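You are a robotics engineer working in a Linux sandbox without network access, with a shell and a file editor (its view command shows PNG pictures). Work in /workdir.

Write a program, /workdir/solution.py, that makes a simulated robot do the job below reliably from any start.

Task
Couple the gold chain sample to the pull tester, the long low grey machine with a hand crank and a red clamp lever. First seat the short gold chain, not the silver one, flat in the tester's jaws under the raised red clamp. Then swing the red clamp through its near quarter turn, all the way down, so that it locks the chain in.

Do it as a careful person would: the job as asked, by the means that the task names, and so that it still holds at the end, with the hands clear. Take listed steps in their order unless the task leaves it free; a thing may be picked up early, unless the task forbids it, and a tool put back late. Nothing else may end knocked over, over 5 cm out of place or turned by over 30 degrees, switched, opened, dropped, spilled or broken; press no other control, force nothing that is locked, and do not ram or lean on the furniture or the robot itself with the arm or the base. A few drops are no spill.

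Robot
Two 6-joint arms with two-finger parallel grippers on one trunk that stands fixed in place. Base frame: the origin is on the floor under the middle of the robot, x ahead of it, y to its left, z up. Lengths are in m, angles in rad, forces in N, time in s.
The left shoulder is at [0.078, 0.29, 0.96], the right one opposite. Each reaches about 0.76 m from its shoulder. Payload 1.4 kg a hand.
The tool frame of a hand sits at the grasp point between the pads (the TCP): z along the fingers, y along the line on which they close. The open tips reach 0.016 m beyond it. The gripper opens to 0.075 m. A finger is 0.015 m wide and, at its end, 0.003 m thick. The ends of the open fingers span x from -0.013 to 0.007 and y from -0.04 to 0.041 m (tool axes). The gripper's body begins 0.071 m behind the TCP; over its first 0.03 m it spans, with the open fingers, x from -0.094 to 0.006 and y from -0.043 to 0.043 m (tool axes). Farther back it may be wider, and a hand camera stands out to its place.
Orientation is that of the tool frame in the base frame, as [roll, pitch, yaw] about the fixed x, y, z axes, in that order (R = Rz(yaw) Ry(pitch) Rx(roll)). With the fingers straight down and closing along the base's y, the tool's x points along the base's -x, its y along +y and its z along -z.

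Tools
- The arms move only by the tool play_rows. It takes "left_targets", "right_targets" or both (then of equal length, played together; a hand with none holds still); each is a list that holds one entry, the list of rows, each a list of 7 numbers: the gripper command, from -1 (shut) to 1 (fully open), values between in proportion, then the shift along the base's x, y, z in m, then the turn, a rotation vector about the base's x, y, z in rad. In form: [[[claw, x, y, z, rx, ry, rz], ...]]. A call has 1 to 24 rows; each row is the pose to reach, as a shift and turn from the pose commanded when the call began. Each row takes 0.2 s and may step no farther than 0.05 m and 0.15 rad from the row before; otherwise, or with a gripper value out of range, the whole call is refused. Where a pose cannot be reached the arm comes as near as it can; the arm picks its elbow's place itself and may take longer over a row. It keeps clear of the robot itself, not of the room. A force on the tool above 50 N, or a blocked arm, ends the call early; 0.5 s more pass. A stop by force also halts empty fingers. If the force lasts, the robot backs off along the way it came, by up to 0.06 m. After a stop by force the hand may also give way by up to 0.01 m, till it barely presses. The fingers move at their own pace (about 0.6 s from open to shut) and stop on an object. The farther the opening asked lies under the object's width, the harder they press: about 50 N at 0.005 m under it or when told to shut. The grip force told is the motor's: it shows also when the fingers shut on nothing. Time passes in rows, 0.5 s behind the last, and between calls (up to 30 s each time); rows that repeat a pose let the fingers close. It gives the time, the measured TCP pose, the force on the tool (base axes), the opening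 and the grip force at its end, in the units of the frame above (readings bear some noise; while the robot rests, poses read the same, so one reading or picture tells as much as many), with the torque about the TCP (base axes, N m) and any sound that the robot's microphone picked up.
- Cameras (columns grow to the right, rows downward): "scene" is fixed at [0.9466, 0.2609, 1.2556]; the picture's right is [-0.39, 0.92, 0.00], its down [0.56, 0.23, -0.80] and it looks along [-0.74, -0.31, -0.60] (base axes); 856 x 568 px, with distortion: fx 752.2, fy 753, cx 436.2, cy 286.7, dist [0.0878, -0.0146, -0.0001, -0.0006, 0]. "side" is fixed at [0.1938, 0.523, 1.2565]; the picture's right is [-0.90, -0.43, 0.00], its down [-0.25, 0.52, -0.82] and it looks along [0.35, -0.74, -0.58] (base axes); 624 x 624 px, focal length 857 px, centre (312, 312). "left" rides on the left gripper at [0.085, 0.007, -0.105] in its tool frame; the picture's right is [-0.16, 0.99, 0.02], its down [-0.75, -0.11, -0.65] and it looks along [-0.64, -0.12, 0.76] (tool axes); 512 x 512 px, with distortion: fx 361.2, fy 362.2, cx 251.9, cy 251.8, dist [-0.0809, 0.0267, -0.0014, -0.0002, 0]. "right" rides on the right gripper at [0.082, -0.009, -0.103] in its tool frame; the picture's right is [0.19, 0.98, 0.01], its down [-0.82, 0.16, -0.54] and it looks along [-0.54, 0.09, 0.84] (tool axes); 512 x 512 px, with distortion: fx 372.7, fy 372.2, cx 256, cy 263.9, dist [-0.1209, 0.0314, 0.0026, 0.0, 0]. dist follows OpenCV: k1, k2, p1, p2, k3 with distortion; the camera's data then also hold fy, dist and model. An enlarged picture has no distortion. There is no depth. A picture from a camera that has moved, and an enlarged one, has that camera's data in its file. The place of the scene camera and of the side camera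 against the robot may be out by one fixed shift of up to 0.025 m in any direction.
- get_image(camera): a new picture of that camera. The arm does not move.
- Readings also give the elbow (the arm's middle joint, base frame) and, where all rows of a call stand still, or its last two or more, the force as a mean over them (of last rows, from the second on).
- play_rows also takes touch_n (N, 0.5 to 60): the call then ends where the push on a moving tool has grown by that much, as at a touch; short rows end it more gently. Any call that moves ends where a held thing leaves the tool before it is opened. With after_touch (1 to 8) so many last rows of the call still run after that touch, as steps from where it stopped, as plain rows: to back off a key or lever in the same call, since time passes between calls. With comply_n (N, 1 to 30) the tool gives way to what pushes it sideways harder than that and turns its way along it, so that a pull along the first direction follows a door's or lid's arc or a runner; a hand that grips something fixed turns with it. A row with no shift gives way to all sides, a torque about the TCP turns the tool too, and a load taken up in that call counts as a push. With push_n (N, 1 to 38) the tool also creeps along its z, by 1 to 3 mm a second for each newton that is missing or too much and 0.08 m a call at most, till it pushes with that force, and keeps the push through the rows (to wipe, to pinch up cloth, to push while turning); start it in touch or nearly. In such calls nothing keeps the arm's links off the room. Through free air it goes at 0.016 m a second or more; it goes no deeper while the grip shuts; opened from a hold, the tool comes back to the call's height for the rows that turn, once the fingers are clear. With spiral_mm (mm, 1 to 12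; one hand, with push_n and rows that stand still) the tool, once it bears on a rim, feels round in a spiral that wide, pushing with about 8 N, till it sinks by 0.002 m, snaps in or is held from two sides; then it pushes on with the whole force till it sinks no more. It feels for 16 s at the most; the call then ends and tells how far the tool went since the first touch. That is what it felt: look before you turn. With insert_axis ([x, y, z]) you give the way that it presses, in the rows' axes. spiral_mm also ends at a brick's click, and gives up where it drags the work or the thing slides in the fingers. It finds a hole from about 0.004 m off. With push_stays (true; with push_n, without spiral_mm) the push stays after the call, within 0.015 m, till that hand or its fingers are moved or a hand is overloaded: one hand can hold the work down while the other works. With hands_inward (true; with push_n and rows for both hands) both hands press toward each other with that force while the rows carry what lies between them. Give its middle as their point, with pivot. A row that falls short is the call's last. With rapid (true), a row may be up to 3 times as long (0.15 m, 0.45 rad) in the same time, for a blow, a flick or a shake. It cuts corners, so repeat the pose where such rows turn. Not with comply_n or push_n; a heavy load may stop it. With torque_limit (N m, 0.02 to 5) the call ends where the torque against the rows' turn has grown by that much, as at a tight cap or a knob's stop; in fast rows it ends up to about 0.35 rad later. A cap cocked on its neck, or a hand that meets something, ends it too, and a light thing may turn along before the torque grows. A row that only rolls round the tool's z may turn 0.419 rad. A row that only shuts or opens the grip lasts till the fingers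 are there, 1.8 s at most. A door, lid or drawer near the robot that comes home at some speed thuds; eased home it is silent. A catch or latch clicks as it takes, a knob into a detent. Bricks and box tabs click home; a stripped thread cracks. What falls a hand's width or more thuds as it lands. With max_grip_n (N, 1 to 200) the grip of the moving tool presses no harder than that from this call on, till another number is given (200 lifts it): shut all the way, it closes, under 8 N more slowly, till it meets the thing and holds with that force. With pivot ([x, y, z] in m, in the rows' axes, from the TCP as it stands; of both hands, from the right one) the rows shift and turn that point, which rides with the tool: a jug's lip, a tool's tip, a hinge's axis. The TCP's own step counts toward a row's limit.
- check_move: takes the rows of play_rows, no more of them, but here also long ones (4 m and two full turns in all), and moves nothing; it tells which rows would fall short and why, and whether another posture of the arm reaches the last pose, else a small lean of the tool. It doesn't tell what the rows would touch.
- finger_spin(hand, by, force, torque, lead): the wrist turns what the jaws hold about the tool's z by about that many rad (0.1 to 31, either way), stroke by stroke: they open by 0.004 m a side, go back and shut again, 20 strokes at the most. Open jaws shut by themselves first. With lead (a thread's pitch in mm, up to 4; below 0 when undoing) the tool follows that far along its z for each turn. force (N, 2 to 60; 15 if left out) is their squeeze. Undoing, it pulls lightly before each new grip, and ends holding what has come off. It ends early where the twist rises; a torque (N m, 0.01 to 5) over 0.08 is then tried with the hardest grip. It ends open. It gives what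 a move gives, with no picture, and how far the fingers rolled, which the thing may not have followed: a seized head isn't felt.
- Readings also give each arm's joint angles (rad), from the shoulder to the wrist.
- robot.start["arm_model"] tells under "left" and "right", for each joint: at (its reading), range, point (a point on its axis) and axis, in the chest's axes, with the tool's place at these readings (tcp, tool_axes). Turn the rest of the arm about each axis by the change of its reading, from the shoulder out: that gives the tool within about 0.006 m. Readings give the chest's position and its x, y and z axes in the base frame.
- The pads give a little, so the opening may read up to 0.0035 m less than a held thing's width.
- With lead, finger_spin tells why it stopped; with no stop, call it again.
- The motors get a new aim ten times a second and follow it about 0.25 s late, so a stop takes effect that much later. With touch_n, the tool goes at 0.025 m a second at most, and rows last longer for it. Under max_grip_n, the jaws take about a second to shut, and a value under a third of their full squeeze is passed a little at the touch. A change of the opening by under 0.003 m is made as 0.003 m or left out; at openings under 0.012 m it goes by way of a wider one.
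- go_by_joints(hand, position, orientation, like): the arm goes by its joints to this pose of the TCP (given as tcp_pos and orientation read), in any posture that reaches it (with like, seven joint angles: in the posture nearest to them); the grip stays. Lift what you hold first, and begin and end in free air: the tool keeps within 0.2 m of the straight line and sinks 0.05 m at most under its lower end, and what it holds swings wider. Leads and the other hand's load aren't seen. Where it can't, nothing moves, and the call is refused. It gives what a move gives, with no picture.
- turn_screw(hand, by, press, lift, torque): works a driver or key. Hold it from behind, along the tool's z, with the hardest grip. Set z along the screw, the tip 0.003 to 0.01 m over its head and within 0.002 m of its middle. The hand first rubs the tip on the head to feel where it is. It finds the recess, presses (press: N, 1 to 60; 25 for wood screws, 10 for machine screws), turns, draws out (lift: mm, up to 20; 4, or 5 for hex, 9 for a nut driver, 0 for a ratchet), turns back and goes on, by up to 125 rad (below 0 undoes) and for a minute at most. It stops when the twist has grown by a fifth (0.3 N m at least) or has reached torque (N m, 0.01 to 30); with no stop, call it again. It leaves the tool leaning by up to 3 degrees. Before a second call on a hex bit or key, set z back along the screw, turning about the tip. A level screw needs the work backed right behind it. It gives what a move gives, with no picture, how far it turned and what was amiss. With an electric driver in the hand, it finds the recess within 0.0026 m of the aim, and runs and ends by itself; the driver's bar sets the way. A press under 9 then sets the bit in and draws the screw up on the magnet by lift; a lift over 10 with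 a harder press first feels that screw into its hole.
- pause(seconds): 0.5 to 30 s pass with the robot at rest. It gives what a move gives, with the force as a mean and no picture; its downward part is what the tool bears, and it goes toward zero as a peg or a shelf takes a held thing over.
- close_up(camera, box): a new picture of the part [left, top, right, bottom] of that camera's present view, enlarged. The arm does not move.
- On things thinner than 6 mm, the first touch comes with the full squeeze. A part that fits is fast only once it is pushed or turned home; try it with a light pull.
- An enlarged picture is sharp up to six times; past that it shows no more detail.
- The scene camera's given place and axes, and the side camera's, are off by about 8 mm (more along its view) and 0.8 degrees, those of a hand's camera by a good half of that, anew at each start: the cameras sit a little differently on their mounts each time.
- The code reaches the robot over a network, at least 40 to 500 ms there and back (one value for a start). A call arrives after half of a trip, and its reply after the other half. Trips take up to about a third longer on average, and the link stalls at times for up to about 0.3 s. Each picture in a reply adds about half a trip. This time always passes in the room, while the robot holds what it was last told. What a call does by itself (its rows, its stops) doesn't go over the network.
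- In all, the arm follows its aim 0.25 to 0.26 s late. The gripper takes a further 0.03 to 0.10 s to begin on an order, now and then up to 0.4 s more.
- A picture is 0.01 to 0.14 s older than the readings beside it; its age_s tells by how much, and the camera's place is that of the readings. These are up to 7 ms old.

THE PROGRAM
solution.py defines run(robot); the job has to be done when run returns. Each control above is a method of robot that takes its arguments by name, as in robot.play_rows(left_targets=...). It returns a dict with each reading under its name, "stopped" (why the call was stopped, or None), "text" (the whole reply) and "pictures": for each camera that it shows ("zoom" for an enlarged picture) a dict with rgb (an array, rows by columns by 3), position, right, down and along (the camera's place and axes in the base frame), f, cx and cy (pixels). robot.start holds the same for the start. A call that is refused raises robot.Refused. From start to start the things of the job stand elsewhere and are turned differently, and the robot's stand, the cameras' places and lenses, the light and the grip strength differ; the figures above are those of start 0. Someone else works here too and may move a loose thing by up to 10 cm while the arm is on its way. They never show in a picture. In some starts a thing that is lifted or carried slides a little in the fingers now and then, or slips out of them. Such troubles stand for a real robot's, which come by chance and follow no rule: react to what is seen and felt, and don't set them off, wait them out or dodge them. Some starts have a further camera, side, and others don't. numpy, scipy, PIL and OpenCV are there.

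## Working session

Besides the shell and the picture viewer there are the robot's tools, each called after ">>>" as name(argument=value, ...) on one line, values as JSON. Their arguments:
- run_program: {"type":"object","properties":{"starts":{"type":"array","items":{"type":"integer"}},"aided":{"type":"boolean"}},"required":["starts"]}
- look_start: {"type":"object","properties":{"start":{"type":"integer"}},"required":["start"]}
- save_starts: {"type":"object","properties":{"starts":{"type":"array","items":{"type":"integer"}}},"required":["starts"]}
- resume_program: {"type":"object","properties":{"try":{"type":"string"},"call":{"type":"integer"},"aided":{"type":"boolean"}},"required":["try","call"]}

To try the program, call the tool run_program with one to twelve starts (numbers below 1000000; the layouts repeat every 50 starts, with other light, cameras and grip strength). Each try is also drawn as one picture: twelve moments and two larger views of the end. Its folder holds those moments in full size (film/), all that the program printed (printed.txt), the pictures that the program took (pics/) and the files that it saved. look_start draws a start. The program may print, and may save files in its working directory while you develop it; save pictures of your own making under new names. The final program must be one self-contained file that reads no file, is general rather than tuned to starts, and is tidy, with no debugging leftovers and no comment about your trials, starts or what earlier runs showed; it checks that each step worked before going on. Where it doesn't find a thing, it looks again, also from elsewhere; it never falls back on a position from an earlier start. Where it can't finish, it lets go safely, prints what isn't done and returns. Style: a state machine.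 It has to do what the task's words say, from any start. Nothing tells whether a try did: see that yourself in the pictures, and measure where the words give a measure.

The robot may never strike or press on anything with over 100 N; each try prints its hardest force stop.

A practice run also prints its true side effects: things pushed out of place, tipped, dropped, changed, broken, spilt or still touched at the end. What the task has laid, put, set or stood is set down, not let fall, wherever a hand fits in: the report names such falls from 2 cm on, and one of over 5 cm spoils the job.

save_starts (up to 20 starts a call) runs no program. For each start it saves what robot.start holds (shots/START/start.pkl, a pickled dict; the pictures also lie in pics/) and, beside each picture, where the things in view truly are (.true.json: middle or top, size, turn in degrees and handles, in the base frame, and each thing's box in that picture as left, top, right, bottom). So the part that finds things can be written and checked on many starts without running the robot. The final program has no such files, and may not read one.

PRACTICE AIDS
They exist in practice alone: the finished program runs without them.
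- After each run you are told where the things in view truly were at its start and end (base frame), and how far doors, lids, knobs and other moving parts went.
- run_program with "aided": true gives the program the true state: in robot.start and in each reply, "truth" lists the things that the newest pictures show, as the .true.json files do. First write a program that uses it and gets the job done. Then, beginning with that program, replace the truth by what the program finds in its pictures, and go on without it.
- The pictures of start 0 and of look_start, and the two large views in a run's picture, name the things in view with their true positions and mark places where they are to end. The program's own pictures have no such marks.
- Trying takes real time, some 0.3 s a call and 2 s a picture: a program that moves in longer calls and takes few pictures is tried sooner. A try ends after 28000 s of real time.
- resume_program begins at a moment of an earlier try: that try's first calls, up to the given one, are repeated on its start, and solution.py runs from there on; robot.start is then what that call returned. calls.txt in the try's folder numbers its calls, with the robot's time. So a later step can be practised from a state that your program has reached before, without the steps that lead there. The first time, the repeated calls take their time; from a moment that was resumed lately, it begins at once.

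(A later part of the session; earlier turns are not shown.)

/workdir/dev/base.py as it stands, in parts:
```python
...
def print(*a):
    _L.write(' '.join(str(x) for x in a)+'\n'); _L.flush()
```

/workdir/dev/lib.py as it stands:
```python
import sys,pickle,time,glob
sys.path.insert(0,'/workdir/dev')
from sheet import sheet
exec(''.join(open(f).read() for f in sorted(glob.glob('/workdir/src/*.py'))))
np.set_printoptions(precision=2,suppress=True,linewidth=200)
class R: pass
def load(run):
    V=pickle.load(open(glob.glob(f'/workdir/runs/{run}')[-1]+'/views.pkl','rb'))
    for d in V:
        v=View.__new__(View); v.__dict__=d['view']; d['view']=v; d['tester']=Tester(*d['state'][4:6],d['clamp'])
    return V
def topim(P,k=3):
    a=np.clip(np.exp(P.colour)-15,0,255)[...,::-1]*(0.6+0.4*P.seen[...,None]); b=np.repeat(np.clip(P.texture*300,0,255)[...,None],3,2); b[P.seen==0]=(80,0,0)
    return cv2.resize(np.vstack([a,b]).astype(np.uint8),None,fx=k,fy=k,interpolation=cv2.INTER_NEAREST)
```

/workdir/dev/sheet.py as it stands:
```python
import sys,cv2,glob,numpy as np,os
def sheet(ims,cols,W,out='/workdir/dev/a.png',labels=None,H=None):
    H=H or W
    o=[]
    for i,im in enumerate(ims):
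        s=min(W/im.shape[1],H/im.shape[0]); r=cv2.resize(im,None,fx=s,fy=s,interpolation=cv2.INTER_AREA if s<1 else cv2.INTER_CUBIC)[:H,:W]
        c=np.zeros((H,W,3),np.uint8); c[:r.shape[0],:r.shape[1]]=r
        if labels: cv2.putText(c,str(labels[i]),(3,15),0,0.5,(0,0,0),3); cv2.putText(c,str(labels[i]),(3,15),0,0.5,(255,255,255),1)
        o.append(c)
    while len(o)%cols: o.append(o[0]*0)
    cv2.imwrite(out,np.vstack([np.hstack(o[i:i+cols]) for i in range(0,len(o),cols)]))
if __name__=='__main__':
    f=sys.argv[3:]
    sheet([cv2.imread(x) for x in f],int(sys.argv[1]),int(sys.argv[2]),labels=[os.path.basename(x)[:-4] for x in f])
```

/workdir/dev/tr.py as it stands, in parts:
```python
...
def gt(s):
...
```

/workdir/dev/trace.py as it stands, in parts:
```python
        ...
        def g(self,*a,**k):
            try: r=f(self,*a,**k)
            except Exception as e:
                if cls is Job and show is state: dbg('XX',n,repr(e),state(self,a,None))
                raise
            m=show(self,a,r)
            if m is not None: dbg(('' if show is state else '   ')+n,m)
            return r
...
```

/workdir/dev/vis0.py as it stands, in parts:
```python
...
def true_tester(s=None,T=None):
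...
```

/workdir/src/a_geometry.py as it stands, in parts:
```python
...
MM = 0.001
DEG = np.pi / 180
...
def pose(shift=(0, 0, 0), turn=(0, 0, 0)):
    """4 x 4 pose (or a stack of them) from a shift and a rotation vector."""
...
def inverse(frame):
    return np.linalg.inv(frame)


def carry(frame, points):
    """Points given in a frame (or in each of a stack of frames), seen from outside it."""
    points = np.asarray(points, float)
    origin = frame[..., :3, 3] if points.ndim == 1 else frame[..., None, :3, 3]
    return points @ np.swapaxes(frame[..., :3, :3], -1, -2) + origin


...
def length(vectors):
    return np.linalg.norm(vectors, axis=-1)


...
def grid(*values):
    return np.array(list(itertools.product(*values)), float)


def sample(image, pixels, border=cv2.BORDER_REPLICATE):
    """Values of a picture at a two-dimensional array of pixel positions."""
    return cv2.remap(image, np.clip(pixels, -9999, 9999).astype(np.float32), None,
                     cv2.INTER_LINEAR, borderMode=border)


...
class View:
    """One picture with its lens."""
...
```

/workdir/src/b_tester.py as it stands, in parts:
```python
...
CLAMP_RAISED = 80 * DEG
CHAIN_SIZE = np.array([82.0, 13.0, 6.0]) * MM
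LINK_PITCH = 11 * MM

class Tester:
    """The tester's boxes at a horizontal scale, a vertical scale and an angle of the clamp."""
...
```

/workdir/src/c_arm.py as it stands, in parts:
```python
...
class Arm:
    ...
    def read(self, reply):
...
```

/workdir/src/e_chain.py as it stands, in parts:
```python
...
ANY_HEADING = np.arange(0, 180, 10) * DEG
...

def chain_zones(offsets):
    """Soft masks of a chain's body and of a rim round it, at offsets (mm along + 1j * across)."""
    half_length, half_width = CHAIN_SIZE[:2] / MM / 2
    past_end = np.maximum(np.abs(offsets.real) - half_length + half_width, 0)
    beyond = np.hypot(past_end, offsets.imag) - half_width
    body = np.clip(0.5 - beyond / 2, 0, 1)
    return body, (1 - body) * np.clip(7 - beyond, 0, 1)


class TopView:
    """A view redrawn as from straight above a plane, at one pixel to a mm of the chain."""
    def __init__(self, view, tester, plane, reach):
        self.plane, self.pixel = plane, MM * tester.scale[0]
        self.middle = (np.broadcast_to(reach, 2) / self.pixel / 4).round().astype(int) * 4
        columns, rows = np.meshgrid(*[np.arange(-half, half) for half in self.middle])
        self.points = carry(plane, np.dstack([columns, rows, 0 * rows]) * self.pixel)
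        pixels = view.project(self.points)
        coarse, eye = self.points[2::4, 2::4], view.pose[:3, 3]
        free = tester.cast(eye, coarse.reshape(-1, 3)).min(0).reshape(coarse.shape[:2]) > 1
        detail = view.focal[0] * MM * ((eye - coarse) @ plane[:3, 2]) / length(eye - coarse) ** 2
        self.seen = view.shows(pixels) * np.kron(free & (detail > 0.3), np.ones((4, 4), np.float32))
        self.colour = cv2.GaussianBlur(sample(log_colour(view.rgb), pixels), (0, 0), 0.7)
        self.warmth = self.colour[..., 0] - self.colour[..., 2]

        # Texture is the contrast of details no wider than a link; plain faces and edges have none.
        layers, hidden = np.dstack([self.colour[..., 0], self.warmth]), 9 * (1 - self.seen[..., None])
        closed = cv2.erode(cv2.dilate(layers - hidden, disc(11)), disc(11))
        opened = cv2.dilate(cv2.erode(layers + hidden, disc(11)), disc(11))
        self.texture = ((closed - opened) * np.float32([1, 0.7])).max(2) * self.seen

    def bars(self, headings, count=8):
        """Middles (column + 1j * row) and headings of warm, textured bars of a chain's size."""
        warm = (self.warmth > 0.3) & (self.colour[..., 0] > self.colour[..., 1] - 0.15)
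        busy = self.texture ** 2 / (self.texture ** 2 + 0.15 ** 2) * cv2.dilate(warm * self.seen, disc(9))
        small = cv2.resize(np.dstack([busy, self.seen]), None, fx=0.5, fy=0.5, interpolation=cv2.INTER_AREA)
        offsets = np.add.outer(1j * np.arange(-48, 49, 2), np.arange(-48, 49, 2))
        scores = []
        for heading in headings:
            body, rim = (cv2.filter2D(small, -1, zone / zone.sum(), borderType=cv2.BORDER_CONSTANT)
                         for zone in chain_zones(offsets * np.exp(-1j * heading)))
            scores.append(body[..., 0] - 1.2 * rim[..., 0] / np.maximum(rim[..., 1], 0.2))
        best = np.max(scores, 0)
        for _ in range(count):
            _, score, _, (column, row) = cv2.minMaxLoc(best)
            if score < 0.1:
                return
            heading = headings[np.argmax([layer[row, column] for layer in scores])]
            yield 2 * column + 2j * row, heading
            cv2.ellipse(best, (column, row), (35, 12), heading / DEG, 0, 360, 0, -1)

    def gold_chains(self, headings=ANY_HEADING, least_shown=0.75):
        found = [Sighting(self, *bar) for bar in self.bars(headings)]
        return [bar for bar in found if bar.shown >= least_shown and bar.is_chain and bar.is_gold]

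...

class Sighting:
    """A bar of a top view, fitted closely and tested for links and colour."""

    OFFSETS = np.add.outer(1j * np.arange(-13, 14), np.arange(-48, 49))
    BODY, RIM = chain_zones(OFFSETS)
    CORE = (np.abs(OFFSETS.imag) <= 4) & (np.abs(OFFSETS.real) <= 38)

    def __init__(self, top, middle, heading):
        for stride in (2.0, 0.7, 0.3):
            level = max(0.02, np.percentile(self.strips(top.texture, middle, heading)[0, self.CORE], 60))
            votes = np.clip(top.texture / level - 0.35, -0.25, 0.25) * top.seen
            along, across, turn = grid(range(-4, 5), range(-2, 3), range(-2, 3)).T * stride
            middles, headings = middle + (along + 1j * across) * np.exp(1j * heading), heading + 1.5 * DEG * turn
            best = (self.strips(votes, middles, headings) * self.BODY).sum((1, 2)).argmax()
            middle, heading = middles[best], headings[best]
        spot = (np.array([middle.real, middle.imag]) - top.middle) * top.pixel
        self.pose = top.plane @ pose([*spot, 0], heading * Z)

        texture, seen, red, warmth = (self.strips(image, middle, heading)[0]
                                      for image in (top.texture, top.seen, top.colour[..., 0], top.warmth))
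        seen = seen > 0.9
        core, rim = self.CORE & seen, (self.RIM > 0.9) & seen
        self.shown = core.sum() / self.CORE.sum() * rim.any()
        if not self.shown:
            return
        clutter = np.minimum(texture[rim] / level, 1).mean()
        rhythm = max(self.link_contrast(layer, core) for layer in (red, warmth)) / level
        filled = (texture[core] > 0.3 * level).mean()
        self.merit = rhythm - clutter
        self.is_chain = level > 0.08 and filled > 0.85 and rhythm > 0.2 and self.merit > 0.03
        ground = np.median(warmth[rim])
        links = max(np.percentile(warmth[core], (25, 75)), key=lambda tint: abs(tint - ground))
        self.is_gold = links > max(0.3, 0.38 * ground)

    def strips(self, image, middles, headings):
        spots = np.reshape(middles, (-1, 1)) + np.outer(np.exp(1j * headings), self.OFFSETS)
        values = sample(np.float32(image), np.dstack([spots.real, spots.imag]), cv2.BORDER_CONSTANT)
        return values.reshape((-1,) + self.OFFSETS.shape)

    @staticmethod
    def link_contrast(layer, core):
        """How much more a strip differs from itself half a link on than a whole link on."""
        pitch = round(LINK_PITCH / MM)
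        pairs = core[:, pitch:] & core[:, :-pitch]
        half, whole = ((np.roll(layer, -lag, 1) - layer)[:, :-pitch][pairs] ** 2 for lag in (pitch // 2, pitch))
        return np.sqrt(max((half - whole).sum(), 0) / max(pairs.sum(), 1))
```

View /workdir/dev/a.png

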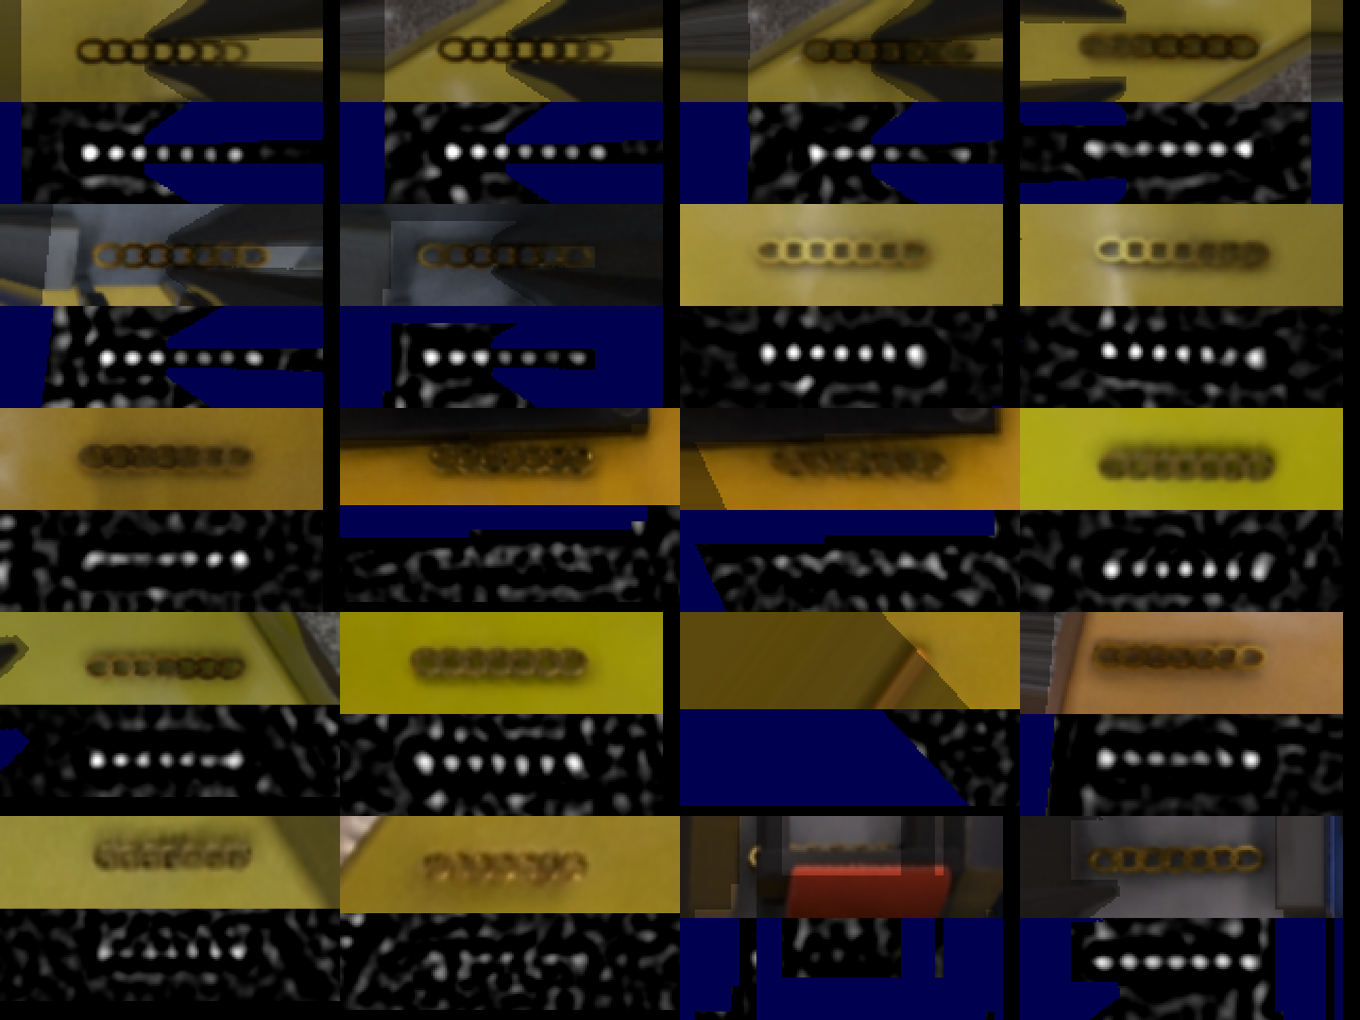

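View /workdir/dev/b.png

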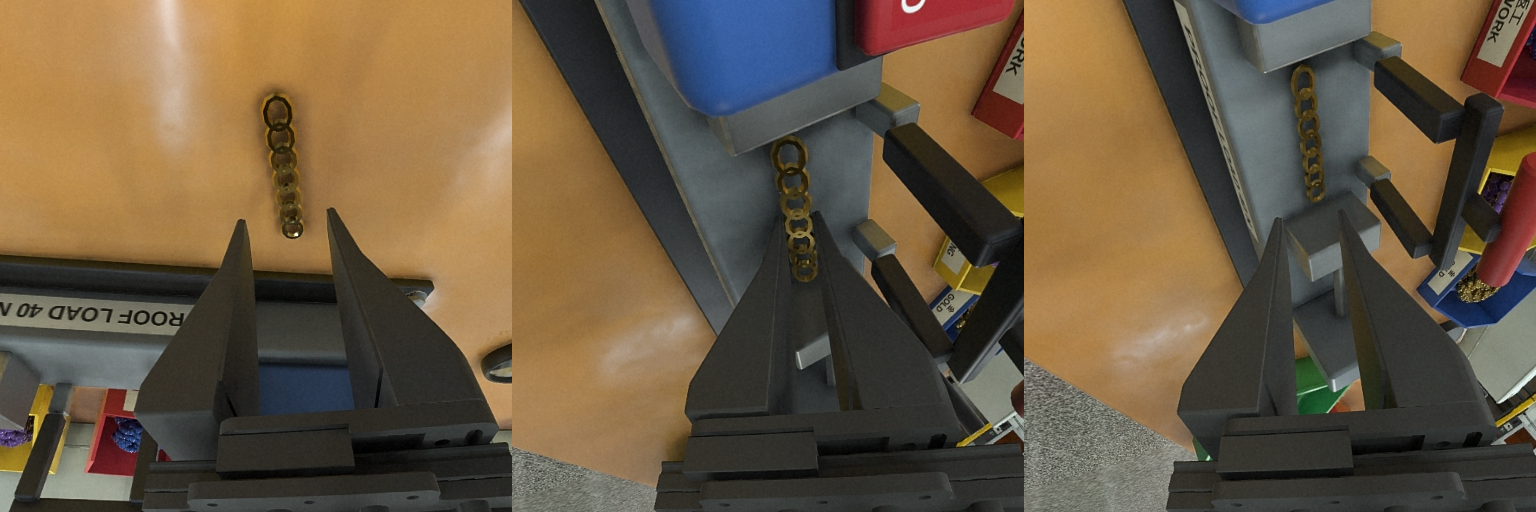

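```bash
cd /workdir && export OMP_NUM_THREADS=1 && python - <<'E'
s=open('src/e_chain.py').read()
s=s.replace('''        self.texture = ((closed - opened) * np.float32([1, 0.7])).max(2) * self.seen

''','''        self.texture = ((closed - opened) * np.float32([1, 0.7])).max(2) * self.seen
        self.rings = self.ring_likeness()

    def ring_likeness(self):
        """How well the edges round each pixel run along a link's ring about it, from -1 to 1."""
        down, right = np.gradient(self.colour, axis=(0, 1))
        tensor = np.dstack([part.mean(2) for part in (right ** 2, down ** 2, 2 * right * down)])
        upright, level, slanted = np.moveaxis(cv2.GaussianBlur(tensor, (0, 0), 0.8), 2, 0)
        weight = self.seen / (upright + level + 1e-4)
        offsets = offset_grid(9, 9)
        ring = np.exp(-0.5 * ((np.abs(offsets) - LINK_RADIUS / MM) / 1.5) ** 2)
        ring = ring / ring.sum() * np.exp(2j * np.angle(offsets))
        return (cv2.filter2D((upright - level) * weight, -1, ring.real)
                + cv2.filter2D(slanted * weight, -1, ring.imag))

''')
s=s.replace('''def chain_zones(offsets):''','''def offset_grid(half_width, half_height):
    """Offsets from the middle of a patch of pixels, as column + 1j * row."""
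    return np.add.outer(1j * np.arange(-half_height, half_height + 1), np.arange(-half_width, half_width + 1))


def chain_zones(offsets):''')
s=s.replace("offsets = np.add.outer(1j * np.arange(-48, 49, 2), np.arange(-48, 49, 2))","offsets = 2 * offset_grid(24, 24)")
i=s.index('class Sighting')
s=s[:i]+'''class Sighting:
    """A bar of a top view, fitted closely and tested for links and colour."""

    OFFSETS = offset_grid(48, 13)
    BODY, RIM = chain_zones(OFFSETS)
    CORE = (np.abs(OFFSETS.imag) <= 4) & (np.abs(OFFSETS.real) <= 38)
    LINKS = np.arange(-3, 4) * LINK_PITCH / MM

    def __init__(self, top, middle, heading):
        body = self.OFFSETS[1::2, ::2][self.BODY[1::2, ::2] > 0.5]
        for stride in (2.0, 0.7, 0.3):
            level = max(0.02, np.percentile(self.probe(top.texture, middle, heading, self.OFFSETS[self.CORE]), 60))
            votes = np.clip(top.texture / level - 0.35, -0.25, 0.25) * top.seen
            along, across, turn = grid(range(-8, 9), range(-2, 3), range(-3, 4)).T * stride
            middles, headings = middle + (along + 1j * across) * np.exp(1j * heading), heading + 1.5 * DEG * turn
            best = (self.probe(votes, middles, headings, body).mean(1)
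                    + self.probe(top.rings, middles, headings, self.LINKS).mean(1)).argmax()
            middle, heading = middles[best], headings[best]
        spot = (np.array([middle.real, middle.imag]) - top.middle) * top.pixel
        self.pose = top.plane @ pose([*spot, 0], heading * Z)

        texture, seen, red, warmth = (self.probe(image, middle, heading, self.OFFSETS)[0]
                                      for image in (top.texture, top.seen, top.colour[..., 0], top.warmth))
        seen = seen > 0.9
        core, rim = self.CORE & seen, (self.RIM > 0.9) & seen
        rings, counted = (self.probe(image, middle, heading, self.LINKS)[0] for image in (top.rings, top.seen))
        self.shown = core.sum() / self.CORE.sum() * rim.any() * counted.any()
        if not self.shown:
            return
        clutter = np.minimum(texture[rim] / level, 1).mean()
        rhythm = max(self.link_contrast(layer, core) for layer in (red, warmth)) / level
        filled = (texture[core] > 0.3 * level).mean()
        self.dev = dict(level=level, filled=filled, rhythm=rhythm, clutter=clutter, rings=rings[counted > 0].mean(), low=rings[counted > 0].min())
        self.merit = rhythm - clutter
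        self.is_chain = level > 0.08 and filled > 0.85 and rhythm > 0.2 and self.merit > 0.03
        ground = np.median(warmth[rim])
        links = max(np.percentile(warmth[core], (25, 75)), key=lambda tint: abs(tint - ground))
        self.is_gold = links > max(0.3, 0.38 * ground)
        self.dev.update(links=links, ground=ground, colour=np.dstack([self.probe(top.colour[..., i], middle, heading, self.OFFSETS)[0] for i in range(3)]), seen=seen)

    @staticmethod
    def probe(image, middles, headings, offsets):
        """Values of a top view at offsets (along + 1j * across) from each of some bars."""
        spots = np.reshape(middles, (-1, 1)) + np.outer(np.exp(1j * headings), offsets)
        values = sample(np.float32(image), np.dstack([spots.real, spots.imag]), cv2.BORDER_CONSTANT)
        return values.reshape((-1,) + offsets.shape)

'''+s[s.index('    @staticmethod\n    def link_contrast'):]
open('src/e_chain.py','w').write(s)
s=open('src/b_tester.py').read()
s=s.replace("LINK_PITCH = 11 * MM","LINK_PITCH, LINK_RADIUS = 11.3 * MM, 5.2 * MM")
open('src/b_tester.py','w').write(s)
E
cat > dev/t12.py <<'E'
from lib import *
import re
def items():
    for f in sorted(glob.glob('/workdir/runs/008*/views.pkl')):
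        for i,d in enumerate(pickle.load(open(f,'rb'))):
            v=View.__new__(View); v.__dict__=d['view']; t=d['t']; TF=pose(t[:3],[0,0,t[3]])
            if v.rgb.shape[0]!=512: continue
            te=Tester(*d['state'][4:6],CLAMP_RAISED)
            yield f.split('start')[1][:2]+f'.{i}',v,te,[carry(inverse(TF),c['centre'])*d['state'][4]/t[4] for c in d['truth']],[(pose([-0.08,0.12,te.bench+.003]),(0.28,0.56))],0.75
    for r in sorted(glob.glob('/workdir/runs/0[0-9][0-9]_*')):
        n=r.split('/')[-1]
        if int(n[:3])<9: continue
        for i,d in enumerate(load(n)[:24 if n[:3]=='009' else 99]):
            m=re.findall(r'-?[\d.]+',d['true']); te=d['tester']
            tr=[np.array(m[:3],float)/1e3 if m else np.ones(3)*9]+([d['silver']] if d.get('silver') is not None else [])
            if 'plane' in d: yield n[:3]+'_'+n[9:]+f'.{i}',d['view'],te,tr,[(d['plane'],(0.08,0.02))],0.25
            else: yield n[:3]+'_'+n[9:]+f'.{i}',d['view'],te,tr,[(pose([-0.08,0.12,te.bench+.003]),(0.28,0.56)),(pose([0,0,.003]),(.06,.07))],0.6
def work(it):
    id,v,te,tr,planes,least=it; out=[]; vis=False
    for pl,ex in planes:
        P=TopView(v,te,pl,ex)
        q=carry(inverse(pl),tr[0]); px=(q[:2]/P.pixel+P.middle).astype(int)
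        if abs(q[2])<.012 and (px>=0).all() and (px<2*P.middle).all() and P.seen[px[1],px[0]]: vis=True
        for b in P.bars(ANY_HEADING if least>.3 else [0]):
            c=Sighting(P,*b).__dict__
            e=[length(c['pose'][:3,3]-p) for p in tr]; k=int(np.argmin(e))
            c['kind']=k if e[k]<0.03 else 2; c['err']=e[k]*1e3; c['id']=id; c['least']=least
            if c['shown']: c.update(c.pop('dev'))
            out.append(c)
    return id,vis,out
if __name__=='__main__':
    from multiprocessing import Pool
    with Pool(2) as p: res=p.map(work,list(items()))
    pickle.dump(res,open('/workdir/dev/res.pkl','wb'))
E
cat > dev/t15.py <<'E'
from lib import *
res=pickle.load(open('/workdir/dev/res.pkl','rb'))
print(len(res),'missed',[i for i,vis,o in res if vis and not any(c['kind']==0 for c in o)])
rows=[c for _,_,o in res for c in o if c['shown']>=c['least'] and c['pose'][0,3]<0.13]
keys=['level','shown','filled','rhythm','clutter','rings','low','merit','links','ground','err']; ims=[]
for k in range(3):
    R=[c for c in rows if c['kind']==k]; A=np.array([[c[x] for x in keys] for c in R]); print(k,len(A),'chain',sum(c['is_chain'] for c in R),'gold',sum(c['is_gold'] for c in R),'both',sum(c['is_chain'] and c['is_gold'] for c in R),keys); print(np.percentile(A,[0,2,10,50,90,98,100],axis=0))
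    key=sys.argv[1]
    R=sorted(R,key=lambda c:eval(key,c.copy())*(1 if k<1 else -1))[:(15,5,15)[k]]
    for c in R:
        im=cv2.resize(np.clip(np.exp(c['colour'])-15,0,255).astype(np.uint8)[...,::-1],None,fx=3,fy=3); cv2.putText(im,f"{k} {c['id']} b{c['rhythm']:.2f} c{c['clutter']:.2f} R{c['rings']:.2f} {int(c['is_chain'])}{int(c['is_gold'])}",(2,12),0,0.45,(255,255,255),1); ims.append(im)
sheet(ims,5,291,H=83)
E
cd dev && time python t12.py && python t15.py rings
```

```text
129 missed ['009_0.12']
0 81 chain 67 gold 80 both 67 ['level', 'shown', 'filled', 'rhythm', 'clutter', 'rings', 'low', 'merit', 'links', 'ground', 'err']
[[ 0.1   0.62  0.7   0.    0.03 -0.02 -0.26 -0.47  0.2  -0.15  0.13]
 [ 0.12  0.69  0.74  0.    0.05  0.01 -0.12 -0.36  0.32 -0.14  0.4 ]
 [ 0.22  0.78  0.88  0.07  0.08  0.21 -0.05 -0.06  0.59 -0.07  0.7 ]
 [ 0.4   1.    0.99  0.71  0.16  0.47  0.32  0.55  0.91  0.88  2.39]
 [ 0.67  1.    1.    0.9   0.29  0.62  0.58  0.73  1.18  1.77 14.92]
 [ 0.84  1.    1.    1.07  0.41  0.67  0.62  0.84  1.3   2.01 26.95]
 [ 0.9   1.    1.    1.16  0.47  0.67  0.63  0.95  1.33  2.05 29.81]]
1 17 chain 17 gold 0 both 0 ['level', 'shown', 'filled', 'rhythm', 'clutter', 'rings', 'low', 'merit', 'links', 'ground', 'err']
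[[ 0.31  1.    0.96  0.54  0.04  0.48  0.41  0.27 -0.03  0.53  1.04]
 [ 0.35  1.    0.97  0.57  0.04  0.51  0.41  0.31 -0.01  0.62  1.13]
 [ 0.44  1.    1.    0.69  0.06  0.56  0.43  0.53  0.04  0.86  1.74]
 [ 0.55  1.    1.    0.83  0.11  0.62  0.53  0.73  0.16  1.37  3.63]
 [ 0.78  1.    1.    0.95  0.21  0.67  0.62  0.87  0.42  1.68  7.96]
 [ 0.91  1.    1.    1.03  0.26  0.68  0.64  0.89  0.44  1.91 10.68]
 [ 0.96  1.    1.    1.06  0.27  0.68  0.65  0.9   0.44  2.02 11.72]]
2 383 chain 10 gold 199 both 1 ['level', 'shown', 'filled', 'rhythm', 'clutter', 'rings', 'low', 'merit', 'links', 'ground', 'err']
[[  0.02   0.6    0.52   0.     0.03  -0.03  -0.21  -0.97  -0.09  -0.07  32.9 ]
 [  0.04   0.65   0.58   0.     0.07  -0.01  -0.16  -0.87  -0.02  -0.04  50.  ]
 [  0.06   0.82   0.75   0.     0.19   0.02  -0.11  -0.75   0.1    0.13  79.52]
 [  0.18   1.     0.95   0.     0.5    0.09  -0.03  -0.47   0.34   0.63 249.23]
 [  0.33   1.     1.     0.11   0.77   0.17   0.06  -0.16   1.66   1.66 502.56]
 [  0.58   1.     1.     0.7    0.88   0.35   0.18   0.56   2.13   2.02 683.19]
 [  0.76   1.     1.     0.89   0.97   0.62   0.57   0.73   2.32   2.2  820.43]]
real	0m54.200s
user	1m39.950s
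sys	0m2.738s
```

View /workdir/dev/a.png

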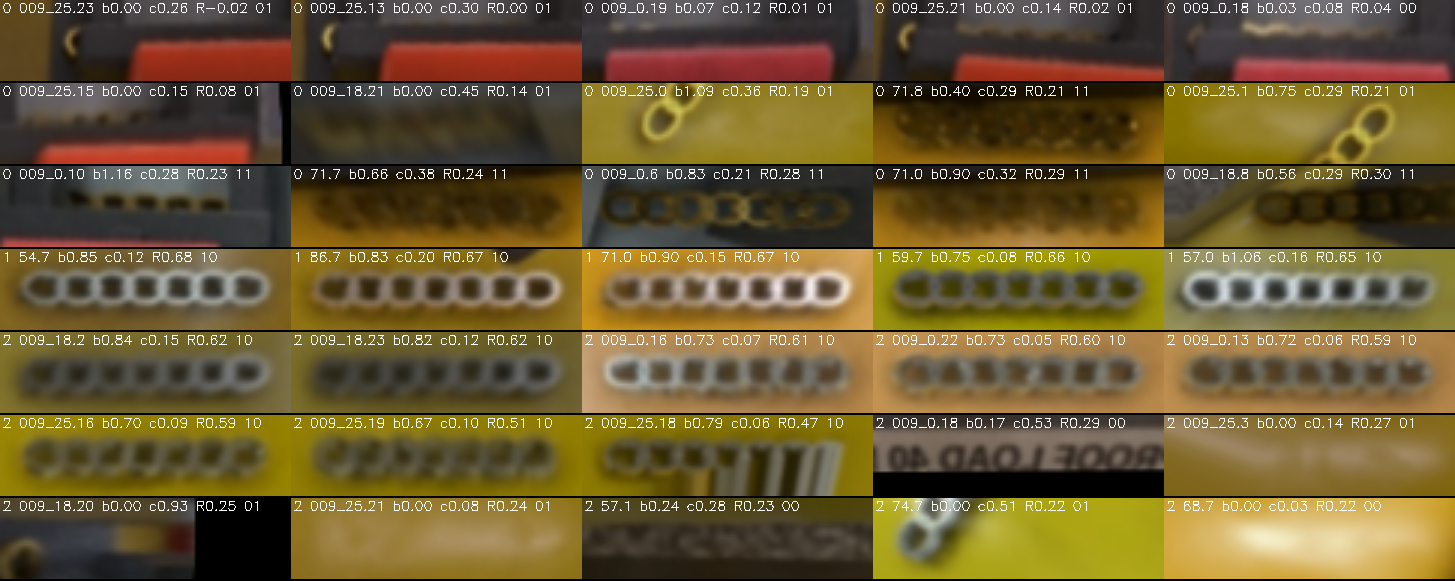

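```bash
cd /workdir && export OMP_NUM_THREADS=1 && python - <<'E'
import sys; sys.path.insert(0,'dev')
from lib import *
from vis0 import true_tester
from tr import gt
res=pickle.load(open('/workdir/dev/res.pkl','rb'))
for _,_,o in res:
    for c in o:
        if c['shown']>=c['least'] and c['kind']==2 and c['is_chain'] and c['is_gold']: print(c['id'],c['pose'][:3,3],c['rings'],c['rhythm'],c['clutter'])
import collections
D=collections.defaultdict(list)
for s in range(40):
    t=true_tester(s); T=gt(s); TF=inverse(pose(t[:3],[0,0,t[3]])); g=carry(TF,T['chain test length']['centre'])
    for n,c in T.items():
        if 'centre' in c and 'size' in c and 'yaw' in c:
            F=TF@pose(c['centre'],[0,0,c['yaw']*DEG]); q=np.abs(carry(inverse(F),g))[:2]-np.array(c['size'][:2])/2
            D[n].append([*F[:2,3]*1e3,*np.array(c['size'])*1e3,length(np.maximum(q,0))*1e3])
np.set_printoptions(precision=0)
for n,a in D.items():
    a=np.array(a)
    if a[:,-1].min()<330: print(n,len(a),'min',a.min(0),'max',a.max(0),np.sort(a[:,-1])[:5])
E
```

```text
74.7 [-0.116  0.545 -0.051] 0.15860982 0.8921500375130712 0.33431345
chain test length 40 min [-226. -158.   76.   12.    5.    0.] max [-32. 389.  89.  14.   7.   0.] [0. 0. 0. 0. 0.]
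magnifying glass 13 min [ 10. 355. 166.  74.  16. 119.] max [117. 524. 220.  91.  23. 461.] [119. 126. 232. 246. 254.]
green pass tub 19 min [-124. -535.  159.  172.   43.  187.] max [ -49. -347.  191.  218.   59.  719.] [187. 213. 260. 260. 293.]
silver 36 min [-144.  185.   76.   12.    5.   82.] max [-45. 665.  89.  14.   7. 419.] [ 82.  93. 116. 120. 122.]
```

```bash
cd /workdir && export OMP_NUM_THREADS=1 && python - <<'E'
import sys; sys.path.insert(0,'dev')
from lib import *
from vis0 import true_tester
from tr import gt
import collections
names=collections.Counter()
ims=[];L=[]
for s in range(40):
    t=true_tester(s); T=gt(s); TF=inverse(pose(t[:3],[0,0,t[3]])); g=carry(TF,T['chain test length']['centre'])
    names.update(T.keys())
    if g[1]>0.27:
        st=pickle.load(open(f'shots/{s}/start.pkl','rb'))
        ims.append(st['pictures']['left']['rgb'][::-1,::-1,::-1]); L.append(f'{s} {g[:2]}')
print(names); sheet(ims,5,300,labels=L)
E
```

```text
Counter({'chain test length': 40, 'pull tester jaws': 40, 'pull tester clamp': 40, 'pull tester power switch': 39, 'pull tester crank': 36, 'silver': 36, 'green pass tub': 19, 'magnifying glass': 13, 'nickel tester power switch': 6, 'bead hank': 3, 'nickel tester test button': 3, 'velvet cloth': 2, 'red reject tub': 2, 'nickel tester': 1, 'nickel tester lid': 1, 'open parts bin': 1})
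```

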